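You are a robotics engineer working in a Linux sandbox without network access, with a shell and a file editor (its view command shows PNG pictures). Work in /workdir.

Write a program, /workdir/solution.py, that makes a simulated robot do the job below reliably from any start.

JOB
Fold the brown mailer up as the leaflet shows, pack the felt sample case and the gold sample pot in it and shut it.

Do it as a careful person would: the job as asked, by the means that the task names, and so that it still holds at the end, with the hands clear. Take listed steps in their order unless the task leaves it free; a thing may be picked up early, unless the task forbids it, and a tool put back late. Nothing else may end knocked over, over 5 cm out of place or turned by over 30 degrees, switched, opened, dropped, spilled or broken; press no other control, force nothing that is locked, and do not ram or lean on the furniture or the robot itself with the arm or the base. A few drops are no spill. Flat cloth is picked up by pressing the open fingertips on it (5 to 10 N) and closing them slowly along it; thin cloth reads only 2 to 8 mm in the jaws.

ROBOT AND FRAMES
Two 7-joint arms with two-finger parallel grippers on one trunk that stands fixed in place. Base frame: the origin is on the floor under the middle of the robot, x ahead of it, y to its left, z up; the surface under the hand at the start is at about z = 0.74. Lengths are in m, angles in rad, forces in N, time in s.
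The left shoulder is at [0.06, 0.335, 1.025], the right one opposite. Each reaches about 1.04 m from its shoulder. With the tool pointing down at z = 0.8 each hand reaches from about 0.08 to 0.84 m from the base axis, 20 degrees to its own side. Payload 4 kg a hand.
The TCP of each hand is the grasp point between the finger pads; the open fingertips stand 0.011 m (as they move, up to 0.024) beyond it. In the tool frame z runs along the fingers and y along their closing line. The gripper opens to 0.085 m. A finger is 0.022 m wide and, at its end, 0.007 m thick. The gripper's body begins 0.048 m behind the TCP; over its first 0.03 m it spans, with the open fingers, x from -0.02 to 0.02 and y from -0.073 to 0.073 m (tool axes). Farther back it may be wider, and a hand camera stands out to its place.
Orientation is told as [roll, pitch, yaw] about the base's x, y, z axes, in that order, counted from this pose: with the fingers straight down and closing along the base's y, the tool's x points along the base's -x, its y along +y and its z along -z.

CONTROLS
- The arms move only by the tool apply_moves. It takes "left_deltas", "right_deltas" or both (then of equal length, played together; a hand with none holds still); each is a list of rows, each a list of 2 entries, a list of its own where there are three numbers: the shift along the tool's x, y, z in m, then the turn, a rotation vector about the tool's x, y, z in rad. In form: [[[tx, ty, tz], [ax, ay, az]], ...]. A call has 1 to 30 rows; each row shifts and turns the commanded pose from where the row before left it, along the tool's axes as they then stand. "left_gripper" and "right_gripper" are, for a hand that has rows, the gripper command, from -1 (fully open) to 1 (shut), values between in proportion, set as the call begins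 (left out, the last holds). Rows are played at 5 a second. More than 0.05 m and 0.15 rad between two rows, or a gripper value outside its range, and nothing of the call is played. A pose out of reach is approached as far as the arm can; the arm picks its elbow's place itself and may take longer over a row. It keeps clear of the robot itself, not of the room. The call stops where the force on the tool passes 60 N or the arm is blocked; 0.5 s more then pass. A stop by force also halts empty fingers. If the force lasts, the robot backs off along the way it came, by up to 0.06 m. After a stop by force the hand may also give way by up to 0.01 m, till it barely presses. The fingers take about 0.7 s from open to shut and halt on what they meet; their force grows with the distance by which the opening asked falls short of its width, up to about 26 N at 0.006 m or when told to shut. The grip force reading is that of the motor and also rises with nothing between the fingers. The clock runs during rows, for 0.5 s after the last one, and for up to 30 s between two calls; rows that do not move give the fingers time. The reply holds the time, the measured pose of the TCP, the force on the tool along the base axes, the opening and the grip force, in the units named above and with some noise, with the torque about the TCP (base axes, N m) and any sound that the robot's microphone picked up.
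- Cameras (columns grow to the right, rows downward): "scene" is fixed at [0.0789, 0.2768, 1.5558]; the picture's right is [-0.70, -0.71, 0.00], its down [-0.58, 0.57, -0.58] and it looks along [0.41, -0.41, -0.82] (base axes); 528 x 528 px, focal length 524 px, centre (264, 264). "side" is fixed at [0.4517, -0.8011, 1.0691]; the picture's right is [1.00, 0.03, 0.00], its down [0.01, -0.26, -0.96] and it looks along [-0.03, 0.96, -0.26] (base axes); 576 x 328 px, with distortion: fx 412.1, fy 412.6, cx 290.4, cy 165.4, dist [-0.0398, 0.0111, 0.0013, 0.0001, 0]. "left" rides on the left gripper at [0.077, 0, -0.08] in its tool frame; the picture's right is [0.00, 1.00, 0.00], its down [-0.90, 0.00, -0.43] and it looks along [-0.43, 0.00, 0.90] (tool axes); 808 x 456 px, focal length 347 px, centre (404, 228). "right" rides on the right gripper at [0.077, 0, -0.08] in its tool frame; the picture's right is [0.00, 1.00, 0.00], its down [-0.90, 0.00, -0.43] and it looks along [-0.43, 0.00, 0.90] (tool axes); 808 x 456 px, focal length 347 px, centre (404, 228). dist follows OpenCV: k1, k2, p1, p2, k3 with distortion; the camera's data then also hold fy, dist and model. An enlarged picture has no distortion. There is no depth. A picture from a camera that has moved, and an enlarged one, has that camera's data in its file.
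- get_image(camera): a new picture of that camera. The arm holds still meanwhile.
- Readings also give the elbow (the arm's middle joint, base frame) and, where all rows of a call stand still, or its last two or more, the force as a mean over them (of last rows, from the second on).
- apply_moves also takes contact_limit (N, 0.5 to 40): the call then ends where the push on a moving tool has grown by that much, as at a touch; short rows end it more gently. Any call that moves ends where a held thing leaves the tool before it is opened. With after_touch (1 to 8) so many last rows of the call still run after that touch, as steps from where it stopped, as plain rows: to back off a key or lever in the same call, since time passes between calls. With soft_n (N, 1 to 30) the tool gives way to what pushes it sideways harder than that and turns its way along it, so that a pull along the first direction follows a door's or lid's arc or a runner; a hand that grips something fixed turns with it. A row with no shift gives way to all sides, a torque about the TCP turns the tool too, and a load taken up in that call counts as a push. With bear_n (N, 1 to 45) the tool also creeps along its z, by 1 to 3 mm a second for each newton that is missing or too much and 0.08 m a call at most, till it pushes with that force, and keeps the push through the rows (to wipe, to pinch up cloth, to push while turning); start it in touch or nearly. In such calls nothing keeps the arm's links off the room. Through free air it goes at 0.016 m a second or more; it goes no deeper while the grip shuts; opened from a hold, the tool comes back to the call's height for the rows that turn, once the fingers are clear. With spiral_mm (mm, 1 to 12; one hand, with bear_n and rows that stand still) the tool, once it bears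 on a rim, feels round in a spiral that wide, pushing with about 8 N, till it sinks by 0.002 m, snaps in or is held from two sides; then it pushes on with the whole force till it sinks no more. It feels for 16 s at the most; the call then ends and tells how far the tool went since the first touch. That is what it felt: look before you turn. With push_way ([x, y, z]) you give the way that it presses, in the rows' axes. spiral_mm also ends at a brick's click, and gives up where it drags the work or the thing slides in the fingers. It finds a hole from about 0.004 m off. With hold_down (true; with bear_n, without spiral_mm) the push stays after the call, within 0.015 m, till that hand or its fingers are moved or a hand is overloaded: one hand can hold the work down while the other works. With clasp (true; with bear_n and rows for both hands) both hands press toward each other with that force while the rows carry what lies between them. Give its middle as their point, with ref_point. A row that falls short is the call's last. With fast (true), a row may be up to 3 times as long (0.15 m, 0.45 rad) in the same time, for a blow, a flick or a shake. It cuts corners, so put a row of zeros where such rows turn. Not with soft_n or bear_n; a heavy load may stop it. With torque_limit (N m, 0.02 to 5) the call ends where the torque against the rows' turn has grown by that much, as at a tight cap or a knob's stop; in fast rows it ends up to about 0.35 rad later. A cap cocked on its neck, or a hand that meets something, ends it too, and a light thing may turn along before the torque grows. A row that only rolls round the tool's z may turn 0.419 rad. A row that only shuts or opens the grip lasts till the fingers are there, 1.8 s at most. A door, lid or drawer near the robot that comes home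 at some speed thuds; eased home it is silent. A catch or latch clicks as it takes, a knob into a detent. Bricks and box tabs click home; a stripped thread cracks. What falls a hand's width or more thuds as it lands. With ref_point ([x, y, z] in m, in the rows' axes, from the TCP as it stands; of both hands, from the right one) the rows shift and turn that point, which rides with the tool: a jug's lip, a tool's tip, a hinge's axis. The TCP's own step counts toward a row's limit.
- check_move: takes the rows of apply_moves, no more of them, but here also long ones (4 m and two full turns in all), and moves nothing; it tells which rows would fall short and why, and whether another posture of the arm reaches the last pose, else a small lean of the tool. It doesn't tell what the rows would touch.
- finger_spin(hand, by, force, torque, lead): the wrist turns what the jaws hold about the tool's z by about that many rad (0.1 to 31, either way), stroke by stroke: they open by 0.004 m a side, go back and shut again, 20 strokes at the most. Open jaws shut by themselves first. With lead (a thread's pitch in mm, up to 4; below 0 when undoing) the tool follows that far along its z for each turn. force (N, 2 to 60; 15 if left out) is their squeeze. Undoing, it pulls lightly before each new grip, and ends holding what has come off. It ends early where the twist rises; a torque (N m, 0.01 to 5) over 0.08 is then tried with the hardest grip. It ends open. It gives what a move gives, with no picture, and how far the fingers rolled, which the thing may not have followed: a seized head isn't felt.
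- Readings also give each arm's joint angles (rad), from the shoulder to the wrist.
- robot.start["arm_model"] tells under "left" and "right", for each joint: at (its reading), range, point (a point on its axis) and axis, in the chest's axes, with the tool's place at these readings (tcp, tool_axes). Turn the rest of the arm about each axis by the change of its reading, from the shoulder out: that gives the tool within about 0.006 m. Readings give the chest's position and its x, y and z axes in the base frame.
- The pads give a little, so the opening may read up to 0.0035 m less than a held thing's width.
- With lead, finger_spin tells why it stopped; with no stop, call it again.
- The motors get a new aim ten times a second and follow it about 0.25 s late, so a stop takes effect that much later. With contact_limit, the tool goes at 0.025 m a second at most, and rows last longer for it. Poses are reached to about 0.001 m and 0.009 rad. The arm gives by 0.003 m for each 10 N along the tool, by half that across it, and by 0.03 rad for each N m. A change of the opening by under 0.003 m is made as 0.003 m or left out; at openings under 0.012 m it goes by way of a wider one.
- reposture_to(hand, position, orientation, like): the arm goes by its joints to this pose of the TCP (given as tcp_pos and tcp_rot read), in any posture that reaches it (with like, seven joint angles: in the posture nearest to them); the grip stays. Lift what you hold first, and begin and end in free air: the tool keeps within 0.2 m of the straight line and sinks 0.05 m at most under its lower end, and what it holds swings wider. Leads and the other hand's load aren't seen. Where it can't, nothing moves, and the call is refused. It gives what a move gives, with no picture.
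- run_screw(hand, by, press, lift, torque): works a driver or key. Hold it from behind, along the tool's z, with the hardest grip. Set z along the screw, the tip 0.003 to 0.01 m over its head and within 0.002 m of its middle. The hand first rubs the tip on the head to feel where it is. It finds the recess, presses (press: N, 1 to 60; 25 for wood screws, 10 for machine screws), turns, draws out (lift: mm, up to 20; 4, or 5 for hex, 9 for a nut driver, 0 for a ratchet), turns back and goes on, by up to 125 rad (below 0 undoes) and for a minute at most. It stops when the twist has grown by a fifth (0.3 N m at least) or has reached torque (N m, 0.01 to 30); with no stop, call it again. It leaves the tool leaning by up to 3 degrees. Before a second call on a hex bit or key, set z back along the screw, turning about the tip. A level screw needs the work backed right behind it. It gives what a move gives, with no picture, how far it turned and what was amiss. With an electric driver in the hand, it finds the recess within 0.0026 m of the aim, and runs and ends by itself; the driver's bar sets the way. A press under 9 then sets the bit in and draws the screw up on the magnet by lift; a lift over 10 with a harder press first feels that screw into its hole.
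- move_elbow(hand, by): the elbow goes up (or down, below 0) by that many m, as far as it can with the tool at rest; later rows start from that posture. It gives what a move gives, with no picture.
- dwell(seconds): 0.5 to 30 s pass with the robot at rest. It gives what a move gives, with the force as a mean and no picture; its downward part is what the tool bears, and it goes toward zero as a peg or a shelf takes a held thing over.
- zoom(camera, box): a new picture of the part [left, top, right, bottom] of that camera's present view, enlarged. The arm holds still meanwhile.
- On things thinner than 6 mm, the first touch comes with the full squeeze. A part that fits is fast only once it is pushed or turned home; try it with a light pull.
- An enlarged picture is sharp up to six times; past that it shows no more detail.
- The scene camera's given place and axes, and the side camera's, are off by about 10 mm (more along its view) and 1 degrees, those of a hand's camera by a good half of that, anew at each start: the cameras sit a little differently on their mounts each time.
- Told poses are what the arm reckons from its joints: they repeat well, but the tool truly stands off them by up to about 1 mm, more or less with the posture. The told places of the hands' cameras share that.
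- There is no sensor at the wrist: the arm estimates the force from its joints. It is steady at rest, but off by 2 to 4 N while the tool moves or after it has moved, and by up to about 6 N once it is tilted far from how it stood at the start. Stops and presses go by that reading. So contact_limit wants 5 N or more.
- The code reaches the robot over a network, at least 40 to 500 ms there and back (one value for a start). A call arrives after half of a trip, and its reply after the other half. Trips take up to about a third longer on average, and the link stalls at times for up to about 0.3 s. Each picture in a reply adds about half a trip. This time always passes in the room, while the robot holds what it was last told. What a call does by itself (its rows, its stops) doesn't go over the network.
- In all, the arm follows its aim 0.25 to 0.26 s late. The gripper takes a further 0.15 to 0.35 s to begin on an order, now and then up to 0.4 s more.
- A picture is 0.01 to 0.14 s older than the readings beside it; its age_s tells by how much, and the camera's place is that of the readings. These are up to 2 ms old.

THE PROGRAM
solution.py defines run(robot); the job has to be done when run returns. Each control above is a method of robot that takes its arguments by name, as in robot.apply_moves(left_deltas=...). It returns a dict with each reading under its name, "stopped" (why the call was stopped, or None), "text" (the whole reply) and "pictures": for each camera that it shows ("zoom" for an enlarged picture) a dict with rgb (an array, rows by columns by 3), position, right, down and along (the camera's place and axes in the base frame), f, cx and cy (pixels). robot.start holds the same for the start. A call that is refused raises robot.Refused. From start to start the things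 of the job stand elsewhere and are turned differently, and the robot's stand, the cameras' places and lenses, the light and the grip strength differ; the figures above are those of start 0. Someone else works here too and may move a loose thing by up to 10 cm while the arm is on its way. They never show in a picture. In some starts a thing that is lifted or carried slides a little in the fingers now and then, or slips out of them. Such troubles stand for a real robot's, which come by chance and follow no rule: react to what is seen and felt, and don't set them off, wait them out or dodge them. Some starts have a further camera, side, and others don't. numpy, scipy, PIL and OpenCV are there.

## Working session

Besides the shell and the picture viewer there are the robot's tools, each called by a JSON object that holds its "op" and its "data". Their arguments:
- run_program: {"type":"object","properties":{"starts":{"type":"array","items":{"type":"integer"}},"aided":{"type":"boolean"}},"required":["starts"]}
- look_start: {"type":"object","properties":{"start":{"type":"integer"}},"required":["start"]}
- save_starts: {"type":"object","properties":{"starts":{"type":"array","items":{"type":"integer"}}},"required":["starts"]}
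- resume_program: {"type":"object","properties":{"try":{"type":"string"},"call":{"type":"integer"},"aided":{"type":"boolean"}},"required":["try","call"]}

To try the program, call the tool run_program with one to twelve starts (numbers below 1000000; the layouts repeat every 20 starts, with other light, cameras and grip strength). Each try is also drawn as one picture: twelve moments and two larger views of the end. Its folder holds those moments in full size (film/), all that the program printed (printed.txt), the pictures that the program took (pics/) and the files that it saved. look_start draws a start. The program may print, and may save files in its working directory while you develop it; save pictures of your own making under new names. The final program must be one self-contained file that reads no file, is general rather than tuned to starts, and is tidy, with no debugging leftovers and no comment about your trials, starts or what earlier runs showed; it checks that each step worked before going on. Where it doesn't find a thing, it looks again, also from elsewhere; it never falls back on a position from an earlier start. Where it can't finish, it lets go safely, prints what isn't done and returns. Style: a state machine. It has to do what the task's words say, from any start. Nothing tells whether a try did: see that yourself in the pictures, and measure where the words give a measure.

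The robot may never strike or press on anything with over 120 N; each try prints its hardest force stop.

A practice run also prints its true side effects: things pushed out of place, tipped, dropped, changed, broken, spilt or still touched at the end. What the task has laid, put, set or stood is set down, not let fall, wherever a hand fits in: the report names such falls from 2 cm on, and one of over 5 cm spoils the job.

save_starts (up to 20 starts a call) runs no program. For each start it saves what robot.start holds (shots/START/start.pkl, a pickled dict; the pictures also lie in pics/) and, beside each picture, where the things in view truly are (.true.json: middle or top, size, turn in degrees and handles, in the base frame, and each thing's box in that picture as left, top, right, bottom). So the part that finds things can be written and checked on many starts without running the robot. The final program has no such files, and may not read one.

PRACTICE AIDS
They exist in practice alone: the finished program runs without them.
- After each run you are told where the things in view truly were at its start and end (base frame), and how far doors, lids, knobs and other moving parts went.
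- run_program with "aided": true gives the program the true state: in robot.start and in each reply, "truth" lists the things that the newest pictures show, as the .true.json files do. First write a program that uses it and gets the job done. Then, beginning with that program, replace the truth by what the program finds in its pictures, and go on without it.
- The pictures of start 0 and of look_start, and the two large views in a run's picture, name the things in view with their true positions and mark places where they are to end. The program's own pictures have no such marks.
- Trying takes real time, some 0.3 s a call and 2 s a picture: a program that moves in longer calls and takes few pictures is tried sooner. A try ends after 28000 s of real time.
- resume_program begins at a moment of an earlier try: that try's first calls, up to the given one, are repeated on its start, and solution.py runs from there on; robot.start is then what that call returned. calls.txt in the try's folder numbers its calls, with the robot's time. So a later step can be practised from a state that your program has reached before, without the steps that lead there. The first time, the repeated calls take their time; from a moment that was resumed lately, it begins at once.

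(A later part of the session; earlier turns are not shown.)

```bash
cd /workdir && cat dev/fold.py
```

```text
# ---------------------------------------------------------------- folding
# The mailer's frame: x along the front wall, y toward the lid, z up from the table (mm).

CARD = 2.8
HALF_X, HALF_Y, WALL, LID = 93.2, 56.5, 59.2, 109.3
FRONT, INWARD, BACK, OUTWARD = -90, -180, -270, -360      # where a hand's camera stands
AT_FRONT = (115, -75, 160), FRONT, (0, 0)                 # stations: fingertips, spin and lean of a waiting hand
AT_BACK = (175, -55, 150), BACK, (14, -18)
BESIDE = (195, 0, 150), OUTWARD, (14, 0)
ABOVE = (190, 0, 250), OUTWARD, (15, 0)
UNFLIP_AT, UNFLIP_LEAN = (215, -60, 150), (8, -22)        # where a wrist is nearly straight and has room to swing
SIDE_X, SIDE_WIDTH = 89.8, 9.6                            # the middle and the thickness of a finished side wall
PUSHES = 9.5, 12, 14.5                                    # how far a pad is pushed into a flap's edge
OVERSHOOT = np.array([0.25, 0.25, 0.5])


class Flap:
    """A panel that lies flat beyond a crease: a point of the crease, the way out, its length."""

    def __init__(self, crease, outward, length=0.0):
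        self.crease, self.outward, self.length = np.array(crease, float), np.array(outward, float), length

    def point(self, angle, radius, below=CARD / 2):
        """A point of its underside when it is raised by this angle."""
        out = radius * cos(angle) + below * sin(angle)
        return np.array([*(self.crease + out * self.outward), CARD / 2 + radius * sin(angle) - below * cos(angle)])


class Folder:
    """The moves that fold the mailer."""

    def __init__(self, arms):
        self.arms = arms
        self.frame, self.holder, self.held, self.clamper = None, None, None, None

    def note(self, tag):
        pass

    def at(self, hand, *where, **more):
        return hand.place(self.frame, *where, **more)

    def park(self, stations, frame=None):
        """Takes hands to stations at their sides of the mailer, from where their cameras see it."""
        def pose(hand, station, spin=None):
            return hand.place(frame, station[0], spin or station[1], station[2], width=0)
        frame = frame or self.frame
        for hand in stations:
            self.release(hand)
            self.unflip(hand)
        stations = {hand: at for hand, at in stations.items() if abs(hand.aim - pose(hand, at)).max() > 12}
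        for hand, station in stations.items():
            spin = hand.spin_in(frame)
            if (station is AT_FRONT) != (spin > -135):
                self.arms.travel({hand: pose(hand, AT_FRONT, spin)})
                if self.unflip(hand):
                    self.arms.travel({hand: pose(hand, AT_FRONT, spin)})
            if station is not AT_FRONT and spin > -135:
                self.arms.travel({hand: [pose(hand, AT_FRONT, BACK), pose(hand, AT_BACK)]})
                if hand is self.arms.left:
                    self.arms.reposture(hand)
        self.arms.travel({hand: pose(hand, station) for hand, station in stations.items()})
        for hand, station in stations.items():
            if self.unflip(hand):
                self.arms.travel({hand: pose(hand, station)})

    def unflip(self, hand):
        """A wrist that has been straight may come back flipped, and can't roll then. Turns it back; tells if it had to."""
        if not hand.flipped():
            return False
        frame = square_frame(max(self.frame.origin[0], 450), self.frame.origin[1])
        pose = hand.place(frame, UNFLIP_AT, hand.spin_in(frame), UNFLIP_LEAN, width=0)
        self.arms.travel({hand: [pose + [0, 0, max(0, hand.aim[2] - pose[2]), 0, 0, 0], pose]})
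        self.arms.reposture(hand)
        return True

    def hold(self, hand, spot, spin, lean, width, force=32):
        """Presses the blank on the table with the fingertips. If it has slid under them, they are set anew."""
        place = self.frame.world((hand.side * spot[0], spot[1], 0))
        if self.holder is hand and np.linalg.norm(place - self.held[0]) < 4:
            return
        self.release(hand)
        above = self.at(hand, (spot[0], spot[1] + 1.2 * min(lean[1], 0), 95), spin, lean, width=width)
        self.arms.travel({hand: [above, self.at(hand, (*spot, 16), spin, lean, width=width)]}, {hand: width})
        if not self.arms.touch(hand, 25) or hand.pose[2] > self.at(hand, (*spot, 9), spin, lean)[2] + width / 2 * sin(abs(lean[1])):
            raise Trouble("the holding hand does not find the blank")
        self.holder, self.held = hand, (place, above)
        self.arms.bear(hand, force)

    def hold_base(self, hand, spot=(25, -10), lean=(12, -3)):
        self.hold(hand, spot, FRONT, lean, 0)

    def release(self, hand):
        """Takes a hand off the mailer, if it holds it."""
        if self.holder is hand:
            self.holder = None
            self.arms.ease_off(hand, 45)
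            self.arms.travel({hand: self.held[1]})
        if self.clamper is hand:
            self.clamper = None
            self.unclamp(hand)

    def slide(self, goal, pairs):
        """Both hands press a fingertip on the blank and take it toward the goal. It lags, so they overshoot."""
        def pose(hand, frame, z):
            x, y, _ = frame.world((*spots[hand], 0))
            return hand.place(square_frame(x, y), (0, 0, z), OUTWARD, (6, np.interp(x, (230, 330), (16, 0))), width=0)
        start, hands = self.frame.pose, self.arms.hands
        way = (goal.pose - start) * (1 + OVERSHOOT) * min(1, 45 / max(abs(goal.yaw - start[2]), 1))
        frames = [table_frame(start + way * [min(1, 2 * t), min(1, 2 * t), t]) for t in np.linspace(0, 1, 7)[1:]]
        ends = max((pair[::k] for pair in pairs for k in (1, -1)), key=lambda pair: np.subtract(*pair) @ frames[2].axes[1, :2])
        spots, heights = dict(zip(hands, ends)), {}
        self.arms.travel({h: [pose(h, self.frame, z) for z in (110, 14)] for h in hands}, {h: 0 for h in hands})
        for hand in hands:
            if not self.arms.touch(hand):
                raise Trouble("a fingertip does not find the blank")
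            heights[hand] = hand.pose[2] - pose(hand, self.frame, 0)[2]
        self.arms.move({h: pose(h, self.frame, heights[h] - 5) for h in hands}, step=5)
        self.arms.move({h: [pose(h, frame, heights[h] - 5) for frame in frames] for h in hands}, step=14)
        self.arms.move({h: h.shifted(z=12) for h in hands})
        self.arms.travel({h: h.shifted(z=120) for h in hands}, {h: 60 for h in hands})
        self.frame = table_frame(start + way / (1 + OVERSHOOT))

    def lift(self, hand, flap, spin, push):
        """Presses a finger pad against the flap's edge and swings the edge off the table."""
        def pose(a, radius):
            return self.at(hand, flap.point(a, radius), spin, 4 * flap.outward, (*(OPEN / 2 * flap.outward), 0), width=OPEN)
        start = pose(0, flap.length + 7)
        self.arms.travel({hand: [start + [0, 0, z, 0, 0, 0] for z in (75, 12)]}, {hand: OPEN})
        if self.arms.touch(hand, 16):
            level = hand.aim[2] - 0.5 - start[2]
        else:
            level = self.feel_level(hand, start, pose(0, 10)) + 0.4
        if level > 6:
            raise Trouble("the fingers meet something above the table")
        level = np.array([0, 0, level, 0, 0, 0])
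        arc = [pose(a, flap.length - push * min(1, 0.5 + a / 16)) + level for a in (0, 2, 5, 8, 14, *np.linspace(22, 68, 6))]
        self.arms.move({hand: [start + level] + arc}, step=7)
        self.note("lifted")
        self.arms.move({hand: [pose(a, flap.length + 8) for a in (60, 45)]}, step=20)

    def feel_level(self, hand, off_table, on_card):
        """Where a flap overhangs the table's edge, the table's level is felt on the card instead."""
        up = np.array([0, 0, 1, 0, 0, 0])
        self.arms.travel({hand: [off_table + 45 * up, on_card + 45 * up, on_card + 12 * up]})
        if not self.arms.touch(hand, 16):
            raise Trouble("the fingers do not find the card")
        level = hand.aim[2] - on_card[2] - CARD
        self.arms.travel({hand: [on_card + 45 * up, off_table + 45 * up, off_table + 10 * up]})
        return level

    def crease(self, hand, pose, start):
        """Pushes a wall nearly flat on the base, so that it springs back to upright."""
        self.arms.move({hand: [pose(a) for a in (*range(start, 151, 15), 163)]}, step=12)
        self.arms.press_to(hand, pose(163))
        self.note("creased")
        self.arms.move({hand: [pose(a) for a in (140, 115, 90, 70)]}, step=20)

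    def loosen_front(self, hand, push):
        self.lift(hand, Flap((28, -HALF_Y), (0, -1), 58.6), OUTWARD, push)
        self.arms.move({hand: hand.shifted(z=45)})

    def take_flap(self, hand, flap, spin, grip, push):
        """Sets a flap ajar, brings one finger under it, sets it upright and pinches it. Tells whether it holds it."""
        def pose(out, z):
            return self.at(hand, (*(flap.crease + out * flap.outward), z), spin, 12 * flap.outward, (*(30 * flap.outward), 0), width=60)
        self.lift(hand, flap, spin, push)
        self.arms.move({hand: [pose(flap.length + 9, 45), pose(flap.length + 4, 6)]}, {hand: 60})
        self.arms.move({hand: [pose(flap.length - 13, 14), pose(flap.length - 24, 20)]}, step=8)
        self.arms.move({hand: [grip] * 2}, {hand: 0}, step=5)
        self.note("pinched")
        if hand.pinches() and np.linalg.norm(hand.force) < 17:
            return True
        self.arms.move({hand: [hand.aim] * 2 + [hand.shifted(z=70)]}, {hand: 40})
        return False

    def swing_lid(self, hand, holder, push):
        """Swings the lid and the back wall over by the tuck flap, far enough to get behind them. Tells whether it did."""
        def grip(back, tip, pull=0):
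            root = Flap((20, HALF_Y), (0, 1)).point(back, WALL + LID + pull, 0)
            return self.at(hand, root + [0, 22 * cos(back + tip), 22 * sin(back + tip)], OUTWARD,
                           (0, 90 - back - tip), width=CARD)
        self.arms.travel({hand: self.at(hand, (120, 210, 120), OUTWARD)})
        taken = self.take_flap(hand, Flap((20, HALF_Y + WALL + LID), (0, 1), 52.5), OUTWARD, grip(0, 78), push)
        if taken:
            self.hold_side(holder)
            self.arms.move({hand: [grip(b, 78 - 0.8 * b, min(b / 15, 3)) for b in range(10, 131, 10)]}, step=25)
            self.note("swung")
            self.arms.move({hand: [grip(b, 0.6 * (85 - b), 0) for b in (115, 100, 80, 64)]}, step=25)
            self.arms.move({}, {hand: 40})
        self.arms.travel({hand: [hand.drawn_back(60), self.at(hand, (200, 130, 230), OUTWARD, (10, 0))]})
        return taken

    def hold_side(self, hand):
        self.hold(hand, (185, 0), OUTWARD, (14, 0), 50)

    def back_wall(self, hand, top):
        """Gets behind the leaning lid, whose top edge is at this y and z, and creases the back wall."""
        def pose(at, lean):
            return self.at(hand, at, BACK, (0, lean), (0, -11, 0), width=0)
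        flap = Flap((-10, HALF_Y), (0, 1))
        self.arms.move({hand: [pose((60, top[0] + 30, 260), 5), pose((0, top[0] + 31, max(top[1] - 128, 40)), 15),
                               pose((-10, 135, 36), 30)]}, {hand: 0})
        self.note("behind")
        self.crease(hand, lambda a: pose(flap.point(a, 48), np.interp(a, (90, 150), (28, 10))), 60)
        self.arms.travel({hand: [pose((0, 130, 60), 25), pose((215, 125, 120), 10), self.at(hand, (225, 0, 150), BACK, width=0)]})

    def front_wall(self, hand):
        def pose(at):
            return self.at(hand, at, OUTWARD, (10, -6), (0, 6.7, 0), width=0)
        flap = Flap((32, -HALF_Y), (0, -1), 58.6)
        self.arms.travel({hand: [pose((60, -132, 95)), pose((32, -128, 8))]}, {hand: 0})
        self.note("behind")
        self.arms.move({hand: pose((32, -108, 8))}, step=12)
        self.crease(hand, lambda a: pose(flap.point(a, 48)), 30)
        self.arms.travel({hand: pose((32, -100, 95))})

    def sweep_ear(self, hand, way, spin, low, angles, outward, backward):
        """Sweeps an ear inward, pushing low and sliding upward, so that its wall does not tip over."""
        self.arms.move({hand: [
            self.at(hand, (90 + 38 * cos(a), way * (HALF_Y - 38 * sin(a)), low + np.interp(a, (0, 120), (0, 12))), spin,
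                    (np.interp(a, angles, outward), np.interp(a, angles, backward)), width=0)
            for a in range(-75, 121, 15)]}, step=15)
        self.note("ear")

    def back_ear(self, hand):
        def pose(at, lean):
            return self.at(hand, at, OUTWARD, lean, width=0)
        self.arms.travel({hand: [pose((150, -70, 95), (15, 0)), pose((165, 10, 50), (30, 0)), pose((152, 112, 16), (30, 14)),
                                 pose((98, 116, 11), (12, 24))]}, {hand: 0})
        self.sweep_ear(hand, 1, OUTWARD, 11, (-75, -40, -15, 10, 45, 90), (10, 16, 27, 32, 34, 36), (24, 24, 16, 4, -10, -22))
        self.arms.move({hand: [pose((100, 10, 23), (36, -22)), pose((160, -20, 70), (10, -10))]})

    def front_ear(self, hand):
        def pose(at, lean):
            return self.at(hand, at, BACK, lean, width=0)
        self.arms.travel({hand: [pose((160, -60, 95), (8, -10)), pose((110, -118, 95), (6, -6)), pose((94, -114, 9), (6, -8))]}, {hand: 0})
        self.sweep_ear(hand, -1, BACK, 7, (-45, 0, 90), (6, 12, 22), (-8, -10, -16))
        self.arms.move({hand: [pose((100, -12, 19), (20, -16)), pose((160, -20, 70), (8, -12))]})

    def raise_side(self, hand, push):
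        """Pulls the outer wall up by the inner one, clamps the narrow top strip and breaks its crease. Tells whether it did."""
        outer, inner = Flap((HALF_X, -12), (1, 0)), Flap((159.1, -12), (1, 0), 57.2)

        def grip(angle, radius, up, lean=0, inward=0):
            at = outer.point(angle, radius, 0) + up * np.array([sin(lean), 0, cos(lean)]) - [inward, 0, 0]
            return self.at(hand, at, BACK, (lean, np.interp(angle, (0, 45), (-4, -10))), width=CARD)
        if not self.take_flap(hand, inner, BACK, grip(0, 66, 27), push):
            return False
        self.arms.move({hand: [grip(a, 66, 27 - a / 45, max(0, a - 60) * 0.6) for a in range(15, 91, 15)]}, step=15)
        self.note("raised")
        self.arms.move({hand: grip(90, 66, 25, 18, 9)}, {hand: 8}, step=4)
        self.arms.move({hand: [grip(90, 66, 9, 18, 6), grip(90, 59.1, 2.5, 6, 3.5)]}, step=6)
        self.arms.move({hand: [grip(90, 59.1, 2.5, 4)] * 4}, {hand: 0})
        self.note("regrip")
        self.arms.move({hand: [grip(a, 59.1, 2.5, -0.15 * (90 - a)) for a in range(78, 17, -12)]}, step=10)
        self.note("bent")
        self.arms.move({hand: [hand.aim] * 3}, {hand: 24})
        self.note("opened")
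        self.arms.move({hand: [self.at(hand, (x, -12, z), BACK, (0, -10)) for x, z in ((134, 47), (121, 62), (103, 78))]}, step=12)
        self.note("pushed")
        self.arms.move({hand: [hand.shifted(z=60)]}, step=20)
        self.note("left")
        return True

    def roll_side(self, hand):
        """The inner finger rolls the inner wall over and down while the outer one backs the outer wall."""
        self.arms.move({hand: self.at(hand, (210, -12, 130), BACK, (18, 0), width=48)}, {hand: 48})
        self.note("outside")
        for inner, outer in (((186, 62), (231, 44)), ((150, 72), (193, 52)), ((112, 82), (154, 60)), ((78, 73), (120, 49)),
                             ((58, 66), (99, 42)), ((57, 56), (96, 42)), ((60, 38), (95.5, 34)), ((62, 22), (95.5, 22)),
                             ((72, 25), (95.5, 25)), ((82, 29), (95.5, 29))):
            self.astride(hand, inner, outer)
            if inner[0] in (186, 78, 60): self.note("roll")

    def astride(self, hand, inner, outer):
        """Puts one fingertip inside the side wall and one outside it, each at its (x, z)."""
        gap = np.subtract(outer, inner)
        width, (x, z) = np.hypot(*gap), np.add(inner, outer) / 2
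        lean = np.degrees(np.arctan2(-gap[1], gap[0]))
        tilt = min(0, -24 + 0.45 * lean + 0.2 * max(x - 90, 0))
        self.arms.move({hand: self.at(hand, (x, -19, z), BACK, (lean, tilt), width=width)}, {hand: width}, step=10)

    def seat_tabs(self, hand, helper):
        """One hand keeps the inner wall upright while the other presses the wall's top. Tells whether the tabs clicked."""
        def press(x, z):
            return self.at(helper, (-x, 28, z), FRONT, (np.interp(x, (-20, 70), (20, 50)), -14), (7, 0, -1), width=0)

        def cage(shut, z=29):
            pose = self.at(hand, (SIDE_X + (0 if shut else 1.5), -19, z), BACK, (0, -24), width=SIDE_WIDTH if shut else 14)
            self.arms.move({hand: [pose] * 3}, {hand: 0 if shut else 14})
        self.arms.clicks = 0
        for _ in range(3):
            cage(True)
            self.note("shut")
            if not SIDE_WIDTH + 3 < hand.opening < 26:
                break
            cage(True, 35)
            self.arms.move({}, {hand: 28})
        if hand.opening > SIDE_WIDTH + 3:
            self.unclamp(hand, 30 + hand.opening / 2)
            return False
        cage(False)
        self.holder = None
        self.arms.ease_off(helper, 45)
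        self.arms.travel({helper: [press(-20, 75), press(25, 84), press(65, 78), press(88.5, 73)]})
        self.arms.touch(helper, 14)
        for force in (22, 27, 32, 37, 37):
            latched = self.arms.clicks
            self.arms.bear(helper, 27 if latched else force)
            self.note("press")
            cage(True)
            cage(False)
            if latched:
                break
        cage(True)
        self.arms.ease_off(helper, 10)
        self.arms.travel({helper: [press(65, 76), press(25, 84), press(-20, 100)]})
        self.unclamp(hand)
        return self.arms.clicks > 0

    def clamp(self, hand):
        """Holds the tray by a side wall."""
        def pose(x, z):
            return self.at(hand, (x, -16 - 0.5 * (z - 24), z), BACK, (0, -26), width=SIDE_WIDTH)
        if self.clamper is hand:
            return
        self.arms.travel({hand: [pose(130, 100), pose(SIDE_X, 85)]}, {hand: 34}, step=25)
        free = self.arms.move({hand: pose(SIDE_X, 24)}, step=5, contact_limit=10)
        if free:
            self.arms.move({hand: [hand.aim] * 3}, {hand: 0})
        if not free or abs(hand.opening - SIDE_WIDTH) > 3.5:
            raise Trouble("the side wall is not between the fingers")
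        self.clamper = hand

    def carry(self, hand, goal):
        """Takes the tray to another place."""
        self.clamp(hand)
        self.frame = goal
        self.arms.move({hand: self.at(hand, (SIDE_X, -16, 24), BACK, (0, -26), width=SIDE_WIDTH)}, step=12, swing=3)

    def unclamp(self, hand, width=30):
        self.arms.move({}, {hand: width})
        self.arms.travel({hand: [hand.drawn_back(70), self.at(hand, (160, -55, 120), BACK, (5, -15), width=0)]})

    def fold_wing(self, hand):
        """Sweeps a wing flat against the upright lid, so that it springs back to square."""
        def pose(angle, radius=38, up=0, push=0):
            lean = np.interp(angle, (0, 60, 110, 150), (28, 36, 36, 26)), np.interp(angle, (0, 45, 90, 150), (12, 4, -12, -20))
            z = np.interp(angle, (45, 130), (100, 116)) + up
            return self.at(hand, (82.1 + radius * cos(angle), HALF_Y + 2 + push - radius * sin(angle), z), BACK, lean, width=0)
        self.arms.travel({hand: [pose(10, 125, 40), pose(-30, 100), pose(-50, 50)]}, {hand: 0})
        self.note("behind")
        self.arms.move({hand: [pose(a) for a in range(-45, 151, 15)] + [pose(165, 40, 0, 24)]}, step=14)
        self.note("flat")
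        self.arms.move({hand: [pose(135, 42), pose(105, 46), pose(80, 62), pose(50, 130, 30)]}, step=20)
        self.note("wing")

    def fold_tuck(self, hand, tilt):
        """Pinches the tuck flap of a lid that tilts back so far, and bends it forward while the lid gives way."""
        def pose(back, lean, radius=16, width=CARD):
            at = (35, HALF_Y + 2 + LID * sin(back) - radius * sin(lean), 60.6 + LID * cos(back) + radius * cos(lean))
            spin, aslant = spin_and_lean(leaning((0, -lean)) @ leaning((12, 0)))
            return self.at(hand, at, OUTWARD + spin, aslant, width=width)
        self.arms.travel({hand: [self.at(hand, *ABOVE, width=0), pose(tilt, 8, 85, 60), pose(tilt, 8, 16, 60)]}, {hand: 60})
        self.arms.move({hand: [pose(tilt + 2, 8)] * 4}, {hand: 0})
        if not hand.pinches():
            raise Trouble("the tuck flap is not between the fingers")
        self.arms.move({hand: [pose(34 * t, 8 + 56 * t) for t in np.linspace(0.2, 1, 5)]}, step=12)
        self.note("tuck")
        self.arms.move({hand: [pose(22, 46), pose(8, 36)]}, step=20)
        self.arms.move({}, {hand: 40})
        self.arms.travel({hand: [hand.drawn_back(30), pose(4, 15, 85, 40), self.at(hand, *ABOVE, width=0)]})

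    def back_stop(self, hand):
        """Sets the fingertips against the back wall, so that the tray can't slide away. Gives the way back."""
        way = [self.at(hand, at, BACK, (lean, 12), (0, -11, 0), width=0) for at, lean in (
            ((165, 20, 110), 25), ((140, 85, 55), 36), ((35, 75, 48), 50), ((22, 59, 48), 50))]
        self.arms.travel({hand: way}, {hand: 0}, step=30)
        return way[-2::-1]

    def shut_lid(self, hand):
        """The front finger folds the tuck flap in and draws it down; the rear one follows on the lid."""
        def front(angle, radius, lean=0):
            at = -20, HALF_Y - radius * cos(angle), 60.6 + radius * sin(angle)
            return self.at(hand, at, OUTWARD, (0, lean), (0, -31, 0), width=62)

        def rear(y, z):
            return self.at(hand, (-20, y, z), OUTWARD, (0, -11), (0, OPEN / 2, 0), width=OPEN)
        self.arms.travel({hand: [front(94, 205), front(97, 160)]}, {hand: 62})
        self.arms.move({hand: [front(*way) for way in ((88, 134), (76, 124), (57, 124), (45, 122), (33, 112), (25, 104))]}, step=8)
        self.note("closing")
        stop = self.arms.other(hand)
        self.arms.press_to(hand, front(25, 104) + (stop.pose - stop.aim) * [1, 1, 0, 0, 0, 0], 14)
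        self.note("bent")
        more = hand.aim - front(25, 104)
        self.arms.move({hand: [front(*way) + more for way in ((17, 104, -4), (9, 104, -8), (3, 105, -12))]}, step=6)
        self.note("closing")
        self.arms.move({hand: [rear(12, 76)] * 2}, {hand: OPEN})
        self.arms.move({hand: [rear(8, 68), rear(4, 60)]}, step=4)
        self.note("pressed")
        self.arms.move({hand: [rear(4, 66), rear(4, 75)]}, step=3)
        self.arms.travel({hand: rear(4, 130)})

    def press_lid(self, hand):
        """Presses the lid's front edge home."""
        def pose(z):
            return self.at(hand, (0, -36, z), OUTWARD, width=0)
        self.arms.travel({hand: [pose(130), pose(85)]}, {hand: 0})
        self.arms.move({hand: pose(59)}, step=3, contact_limit=14)
        self.note("home")
        self.arms.travel({hand: [pose(70), pose(130)]}, step=15)
```

```bash
cd /workdir && cat dev/sight.py
```

```text
# ---------------------------------------------------------------- seeing

def box(x0, x1, y0, y1):
    return [(x0, y0), (x1, y0), (x1, y1), (x0, y1)]


def blank_panels():
    """name -> parent, a point and the direction of the crease between them, outline when flat."""
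    ear = np.array([(90, 59.5), (138, 59.5), (142, 62.5), (142, 96.3), (117.5, 110.6), (90, 112.8)])
    wing = [(82.1, 118), (88, 118), (100, 123), (117, 139), (133, 163), (133, 200), (82.1, 218.5)]
    tuck = [(79, 225), (79, 258), (73.5, 272), (60, 277.5), (-60, 277.5), (-73.5, 272), (-79, 258), (-79, 225)]
    panels = {"base": (None, (0, 0), (1, 0), box(-HALF_X, HALF_X, -HALF_Y, HALF_Y)),
              "front": ("base", (0, -HALF_Y), (-1, 0), box(-90, 90, -115.1, -HALF_Y)),
              "back": ("base", (0, HALF_Y), (1, 0), box(-90, 90, HALF_Y, 115.7)),
              "lid": ("back", (0, 115.7), (1, 0), box(-84.5, 84.5, 115.7, 225)),
              "tuck": ("lid", (0, 225), (1, 0), tuck)}
    for side, k in ("right ", 1), ("left ", -1):
        for name, parent, crease, outline in (
                ("front ear", "front", 90, ear * (1, -1)), ("back ear", "back", 90, ear), ("wing", "lid", 82.1, wing),
                ("outer", "base", HALF_X, box(HALF_X, 152.3, -57.3, 57.3)),
                ("top", side + "outer", 152.3, box(152.3, 159.1, -53, 53)),
                ("inner", side + "top", 159.1, [(159.1, -53), (216.3, -51), (216.3, 51), (159.1, 53)]),
                ("front tab", side + "inner", 216.3, box(210, 219, -41, -19)),
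                ("back tab", side + "inner", 216.3, box(210, 219, 19, 41))):
            panels[side + name] = parent, (k * crease, 0), (0, -k), np.array(outline) * (k, 1)
    return panels


PANELS = blank_panels()


def slabs(angles):
    """The corners of each panel, both faces, when the creases stand at these angles."""
    placed, corners = {None: (np.eye(3), np.zeros(3))}, []
    for name, (parent, point, axis, outline) in PANELS.items():
        axes, shift = placed[parent]
        if angles.get(name):
            point, fold = np.array([*point, CARD / 2]), turn(angles[name] * np.array([*axis, 0]))
            axes, shift = axes @ fold, shift + axes @ (point - fold @ point)
        placed[name] = axes, shift
        corners.append(np.array([(x, y, z) for z in (0, CARD) for x, y in outline]) @ axes.T + shift)
    return corners


def sample(image, pixels, outside=np.nan):
    flat = np.float32(pixels).reshape(-1, pixels.shape[-2], 2)
    return cv2.remap(image, flat[..., 0], flat[..., 1], cv2.INTER_LINEAR, borderValue=outside).reshape(pixels.shape[:-1])


class Camera:
    """What is learnt about a hand's camera: how it sits on its mount and how it shows brown card."""

    def __init__(self):
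        self.mount, self.card = np.zeros(6), None

    def learn_card(self, views):
        """Card and table fill most of the pictures, and the card is browner by a known step."""
        tints = np.concatenate([view.tint[::3, ::3][view.lit[::3, ::3]] for view in views])
        brown = tints @ [1, 0.5]
        counts, levels = np.histogram(brown, np.arange(-0.5, 0.9, 0.01))
        counts = cv2.GaussianBlur(np.float32(counts), (0, 0), 2).ravel()
        step = round(CARD_STEP / 0.01)
        level = levels[step + np.argmax(counts[step:] * counts[:-step])]
        self.card = np.median(tints[abs(brown - level) < 0.06], 0)


class View:
    """A picture from a hand's camera."""

    def __init__(self, picture, camera):
        self.camera, self.rgb = camera, picture["rgb"]
        self.position = np.array(picture["position"]) * 1000
        self.axes = np.array([picture["right"], picture["down"], picture["along"]])
        self.focal = np.array([picture["f"], picture.get("fy", picture["f"])])
        self.centre = np.array([picture["cx"], picture["cy"]]) - 0.5
        if "dist" in picture:
            lens = np.vstack([np.c_[np.diag(self.focal), self.centre], [0, 0, 1]])
            self.rgb = cv2.undistort(self.rgb, lens, np.array(picture["dist"], float))
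        logs = np.log(cv2.GaussianBlur(np.float32(self.rgb), (0, 0), 1.0) + 4)
        self.light, self.tint = logs.mean(2), logs[..., :2] - logs[..., 1:]
        self.lit = self.light > np.percentile(self.light, 70) - DARK

    @cached_property
    def card(self):
        """1 on card, 0 on the table."""
        return np.float32(1 + (self.tint - self.camera.card) @ [1, 0.5] / CARD_STEP)

    @cached_property
    def evidence(self):
        """1 on card, -1 on the table, 0 where something else hides both."""
        known = self.lit & (self.card > -0.5) & (self.card < 1.9)
        return np.float32(np.clip(2 * self.card - 1, -1, 1) * known)

    def forget(self):
        """Drops what was worked out from the card's colour."""
        for name in "card", "evidence":
            vars(self).pop(name, None)

    def eye(self, mount=None):
        mount = self.camera.mount if mount is None else mount
        return self.position + mount[:3] @ self.axes, turn(mount[3:]).T @ self.axes

    def project(self, points, mount=None):
        position, axes = self.eye(mount)
        seen = (points - position) @ axes.T
        return seen[..., :2] / np.maximum(seen[..., 2:], 20) * self.focal + self.centre

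    def cast(self, pixels, height):
        """Where the rays through these pixels come down to this height over the table."""
        position, axes = self.eye()
        rays = np.c_[(pixels - self.centre) / self.focal, np.ones(len(pixels))] @ axes
        return (position + rays * (TABLE + height - position[2]) / np.minimum(rays[:, 2:], -0.05))[:, :2]

    def silhouette(self, solids):
        mask = np.zeros(self.light.shape, np.uint8)
        for corners in solids:
            cv2.fillConvexPoly(mask, cv2.convexHull(np.int32(self.project(corners) * 8)), 1, shift=3)
        return mask

    def fill(self, solids):
        """How many pixels within the solids' outline belong to the table around it, and how many show card."""
        mask = cv2.erode(self.silhouette(solids), np.ones((5, 5))) > 0
        labels = cv2.connectedComponents(np.uint8((self.evidence < -0.5) | ~mask))[1]
        return np.isin(labels[mask], np.unique(labels[~mask])).sum(), (self.evidence[mask] > 0.5).sum()

    def rim(self, solids):
        """Points on the solids' joint outline: two corners and the share of the second, and the normal."""
        mask, first, rows = np.float32(self.silhouette(solids)), 0, []
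        for corners in solids:
            pixels = self.project(corners)
            hull = cv2.convexHull(np.float32(pixels), returnPoints=False).ravel()
            for a, b in zip(hull, np.roll(hull, -1)):
                count = int(np.linalg.norm(corners[a] - corners[b]) / 6)
                along = (pixels[b] - pixels[a]) / (np.linalg.norm(pixels[b] - pixels[a]) + 1e-9)
                rows += [(first + a, first + b, (k + 0.5) / count, along[1], -along[0]) for k in range(count)]
            first += len(corners)
        rows = np.array(rows)
        pixels = self.project(between_corners(np.vstack(solids), rows))
        beyond = sample(mask, pixels[:, None] + np.array([2.5, 4, 6])[:, None] * rows[:, None, 3:])
        free = (beyond < 0.1).all(1)
        return rows[free], pixels[free]

    def edges(self, pixels, normals, reach):
        """How far along each normal the card gives way to the table; nan where it doesn't."""
        offsets = np.arange(-reach - 5, reach + 6)
        lines = pixels[:, None] + offsets[:, None] * normals[:, None]
        card = np.lib.stride_tricks.sliding_window_view(sample(self.card, lines), 11, 1)
        lit = np.lib.stride_tricks.sliding_window_view(sample(np.float32(self.lit), lines), 11, 1)
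        inner, outer = card[..., :3].mean(2), card[..., -3:].mean(2)
        step = (abs(inner - 1.15) < 0.5) & (abs(outer) < 0.45) & (lit[..., -3:].min(2) > 0.5)
        with np.errstate(invalid="ignore", divide="ignore"):
            shift = np.clip((card - outer[..., None]) / (inner - outer)[..., None], 0, 1).sum(2) - 5.5
        cost = np.where(step & (abs(shift) < 1), abs(shift) + abs(offsets[5:-5]), np.inf)
        best, each = cost.argmin(1), np.arange(len(pixels))
        return np.where(np.isfinite(cost[each, best]), offsets[5:-5][best] + shift[each, best], np.nan)


def between_corners(corners, rows):
    share = rows[:, 2:3]
    return corners[rows[:, 0].astype(int)] * (1 - share) + corners[rows[:, 1].astype(int)] * share


def solids_at(pose, angles):
    frame = table_frame(pose)
    return [frame.world(corners) for corners in slabs(angles)]


def search(views, angles, middle, reach):
    """The pose (x, y, yaw), within reach of the middle one, at which the mailer covers most card."""
    spots = []
    for corners in slabs(angles):
        face = corners[len(corners) // 2:]
        for a, b in zip(face, np.roll(face, 1, 0)):
            count = int(np.linalg.norm(b - a) / 22)
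            spots += [0.94 * (a + (b - a) * (k + 0.5) / count) + 0.06 * face.mean(0) for k in range(count)]
    spots = np.array(spots)
    for step in (15, 15, 6), (5, 5, 2):
        axes = [m + s * np.arange(-round(r / s), round(r / s) + 1) for m, r, s in zip(middle, reach, step)]
        shifts = np.array([(x, y, TABLE) for x in axes[0] for y in axes[1]])
        scores = []
        for yaw in axes[2]:
            points = np.float32(shifts[:, None] + spots @ turn([0, 0, yaw]).T)
            votes = np.array([sample(view.evidence, view.project(points), 0) for view in views])
            scores.append((votes.sum(0) / (abs(votes).sum(0) + 0.5)).sum(1))
        best = np.unravel_index(np.argmax(scores), np.shape(scores))
        middle, reach = np.array([*shifts[best[1], :2], axes[2][best[0]]]), step
    return middle


def cover(views, pose, angles):
    """How many more pixels of card than of table lie within the mailer's outline."""
    solids = solids_at(pose, angles)
    return sum(float(view.evidence[view.silhouette(solids) > 0].sum()) for view in views)


def gauge(views, pose, angles, unsure):
    """Tries each unsure crease through its swing. Where the pictures don't tell, it stays as expected."""
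    expected, angles = angles, dict(angles)
    for name in list(unsure) * min(len(unsure), 2):
        guess = expected.get(name, 0)
        angles[name] = max((guess, *range(*SWINGS.get(name.split()[-1], (0, 111)), 10)),
                           key=lambda a: cover(views, pose, {**angles, name: a}) - 5 * abs(a - guess))
    return angles


class Fit:
    """Lays the mailer's outline on the pictures' edges. Loose creases and the mounts may be fitted too."""

    def __init__(self, views, pose, angles, loose, cameras=()):
        def unpack(v):
            mounts = v[3 + len(loose):].reshape(-1, 6)
            return {**angles, **dict(zip(loose, v[3:]))}, dict(zip(cameras, mounts))

        def misses(v):
            creases, mounts = unpack(v)
            corners = np.vstack(solids_at(v, creases))
            return np.concatenate([(view.project(between_corners(corners, rows), mounts.get(view.camera)) * rows[:, 3:]).sum(1) - found
                                   for view, rows, found in matches])

        def costs(v):
            miss = misses(v)
            return np.r_[np.sign(miss) * scale * np.sqrt(np.log1p((miss / scale) ** 2)), (v - prior) / spread]

        prior = np.array([*pose, *(angles[name] for name in loose), *np.zeros(6 * len(cameras))], float)
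        spread = np.array([50, 50, 20, *loose.values(), *MOUNT_SPREAD * len(cameras)])
        values = prior.copy()
        for reach, scale in ((24, 8), (16, 5))[:2 * bool(cameras)] + ((12, 4), (6, 2), (3, 1), (3, 1)):
            solids, matches = solids_at(values, unpack(values)[0]), []
            for view in views:
                rows, pixels = view.rim(solids)
                offset = view.edges(pixels, rows[:, 3:], reach) if len(rows) else np.zeros(0)
                good = np.isfinite(offset)
                matches.append((view, rows[good], ((pixels * rows[:, 3:]).sum(1) + offset)[good]))
            result = least_squares(costs, values, x_scale=np.minimum(spread, 5), max_nfev=12, ftol=1e-4)
            values = result.x
            self.angles, mounts = unpack(values)
            for camera, mount in mounts.items():
                camera.mount = mount
        self.pose, self.points = values[:3], len(misses(values))
        self.error = np.sqrt(np.mean(misses(values) ** 2)) if self.points else np.inf
        self.doubt = np.sqrt(np.diag(np.linalg.inv(result.jac.T @ result.jac)))[:3]
        bare, card = np.sum([view.fill(solids_at(values, self.angles)) for view in views], 0)
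        self.bare = bare / max(bare + card, 1)
        self.sound = self.points > 60 and self.bare < 0.04 and self.doubt.max() < 1.5


def patches(view, mask, height):
    """The outlines of a mask's patches that lie wholly in the picture, cast at this height."""
    mask = cv2.morphologyEx(np.uint8(mask), cv2.MORPH_OPEN, np.ones((2, 2)))
    for contour in cv2.findContours(mask, cv2.RETR_EXTERNAL, cv2.CHAIN_APPROX_NONE)[0]:
        pixels = cv2.convexHull(contour)[:, 0] - 0.5
        if len(contour) > 25 and pixels.min() > 2 and (pixels.max(0) < np.array(mask.shape[::-1]) - 3).all():
            yield np.float32(view.cast(pixels, height))


def find_pot(view, floor=0.0):
    """The pot by its round red lid: x, y and, as it has none, a heading of 0."""
    for outline in patches(view, view.tint[..., 0] - view.camera.card[0] > 0.3, floor + 14):
        middle, sides, _ = cv2.minAreaRect(outline)
        if 38 < min(sides) < 50 and max(sides) < 58:
            return np.array([*middle, 0])


def find_case(view, floor=0.0):
    """The case by the yellow field on its white lid: x, y and the heading of its long side."""
    red, yellow = np.moveaxis(view.tint - view.camera.card, 2, 0)
    for outline in patches(view, (yellow > 0.17) & (red < 0.2) & (red > -0.15), floor + 17):
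        middle, sides, angle = cv2.minAreaRect(outline)
        if abs(max(sides) - FIELD[0]) < 6 and abs(min(sides) - FIELD[1]) < 5:
            field = Frame(*middle, TABLE + floor + 17, angle + 90 * (sides[1] > sides[0]))
            strip = np.array([(x, y, 0) for x in range(-24, 25, 3) for y in range(19, 28, 2)])
            shades = [sample(view.card, view.project(field.world(strip * (1, k, 1)))[None], 0).mean() for k in (1, -1)]
            return np.array([*field.world((0, np.sign(shades[1] - shades[0]) * FIELD[2], 0))[:2], field.yaw])


def bare_table(view):
    """The large smooth regions of the table's colour."""
    colours = cv2.GaussianBlur(np.dstack([0.5 * view.light, view.tint]), (0, 0), 1.3)
    slope = np.sqrt((cv2.Sobel(colours, -1, 1, 0) ** 2 + cv2.Sobel(colours, -1, 0, 1) ** 2).sum(2)) / 8
    smooth = cv2.morphologyEx(np.uint8(slope < max(0.012, 2 * np.percentile(slope, 35))), cv2.MORPH_OPEN, np.ones((5, 5)))
    _, labels, stats, _ = cv2.connectedComponentsWithStats(smooth & view.lit)
    return np.isin(labels, [k for k in np.flatnonzero(stats[:, 4] > 3000) if k and -0.14 < np.median(view.card[labels == k]) < 0.27])


class Chart:
    """The table from above: how far each spot is from the table's edges and from what must stay put."""
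    STEP, CORNER, SIZE = 5.0, np.array([100.0, -650.0]), (160, 270)

    def __init__(self, views, mailer, things):
        self.cells = np.stack(np.indices(self.SIZE), -1) * self.STEP + self.CORNER
        points = np.dstack([self.cells, np.full(self.SIZE, TABLE)])
        free = sum(sample(np.float32(bare_table(view)), view.project(points), 0) for view in views) > 0.5
        free |= self.distance([corners[:, :2] for corners in solids_at(mailer, {})]) < 14
        for thing in things:
            free |= np.linalg.norm(self.cells - thing[:2], axis=2) < 60
        labels = cv2.connectedComponents(cv2.medianBlur(np.uint8(free), 5))[1]
        free = labels == labels[self.index(mailer[:2])]
        self.near = np.median(self.cells[free.argmax(0)[free.any(0)], 0, 0])
        free &= self.cells[..., 0] >= self.near
        self.room = self.distance_map(np.pad(free, 1))[1:-1, 1:-1] - self.distance_map(~free)

    def distance_map(self, mask):
        return cv2.distanceTransform(np.uint8(mask), cv2.DIST_L2, 5) * self.STEP

    def distance(self, outlines):
        """How far each spot is from these convex outlines."""
        mask = np.ones(self.SIZE, np.uint8)
        for outline in outlines:
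            cv2.fillConvexPoly(mask, cv2.convexHull(np.int32(np.transpose(self.index(outline)[::-1])).copy()), 0)
        return self.distance_map(mask)

    def index(self, points):
        cells = np.clip(np.round((np.asarray(points) - self.CORNER) / self.STEP), 0, np.array(self.SIZE) - 1)
        return tuple(np.moveaxis(cells.astype(int), -1, 0))

    def room_at(self, points):
        return self.room[self.index(np.asarray(points)[..., :2])]

    def places(self):
        """Where to lift the lid off the table and where to fold the rest, both square to the robot."""
        for y in np.arange(WORK_Y, WORK_Y + 150, 5):
            ahead = np.array([[(x, y + side) for x in np.arange(500, 900, 5)] for side in range(-90, 91, 15)])
            foot = 500 + 5 * np.argmax((self.room_at(ahead) <= 0).any(0))
            first, second = square_frame(np.clip(foot - 325, 325, 370), y), square_frame(np.clip(foot - 220, 420, 460), y)
            if self.room_at(second.world([(248, -26, 0), (248, 2, 0), (220, 55, 0), (180, 135, 0)])).min() > 5:
                break
        return first, second

    def swept(self, mailer, first, second):
        """How far each spot is from where the blank will slide and the fingers will work low down."""
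        poses = [mailer + (first.pose - mailer) * [shift, shift, t] for t in np.linspace(0, 1.1, 12) for shift in (t, min(1, 2 * t))]
        outlines = [corners for pose in poses for corners in solids_at(pose, {})]
        outlines += [corners for t in (0.5, 1.15) for corners in solids_at(first.pose + t * (second.pose - first.pose), {"back": 90})]
        for area in box(-248, 248, -26, 2), box(-180, 180, 0, 135), box(-120, 120, -135, 0), box(-205, 205, 0, 330):
            outlines.append(second.world(np.c_[area, np.zeros(4)]))
        return self.distance([outline[:, :2] for outline in outlines])

    def parking(self, swept, thing, radius, other, hand):
        """The nearest spot for a thing that is out of the way and easy to pick from."""
        reach = np.linalg.norm(self.cells - (SHOULDER[0], -hand.side * SHOULDER[1]), axis=2)
        margin = np.minimum.reduce([self.room - radius - 8, swept - radius, 660 - reach, reach - 260,
                                    np.linalg.norm(self.cells - other[:2], axis=2) - 100])
        cost = np.linalg.norm(self.cells - thing[:2], axis=2) - 40 * np.minimum(margin, 18)
        return self.cells[np.unravel_index(cost.argmin(), self.SIZE)]


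SWINGS = {"ear": (-50, 91), "lid": (-20, 91), "outer": (0, 91)}
WORK_Y, SHOULDER = -55, (60, 335)
FIELD = 47.5, 18, 7
CARD_STEP, DARK = 0.205, 0.9
MOUNT_SPREAD = [6, 6, 16, 0.7, 0.7, 0.7]
```

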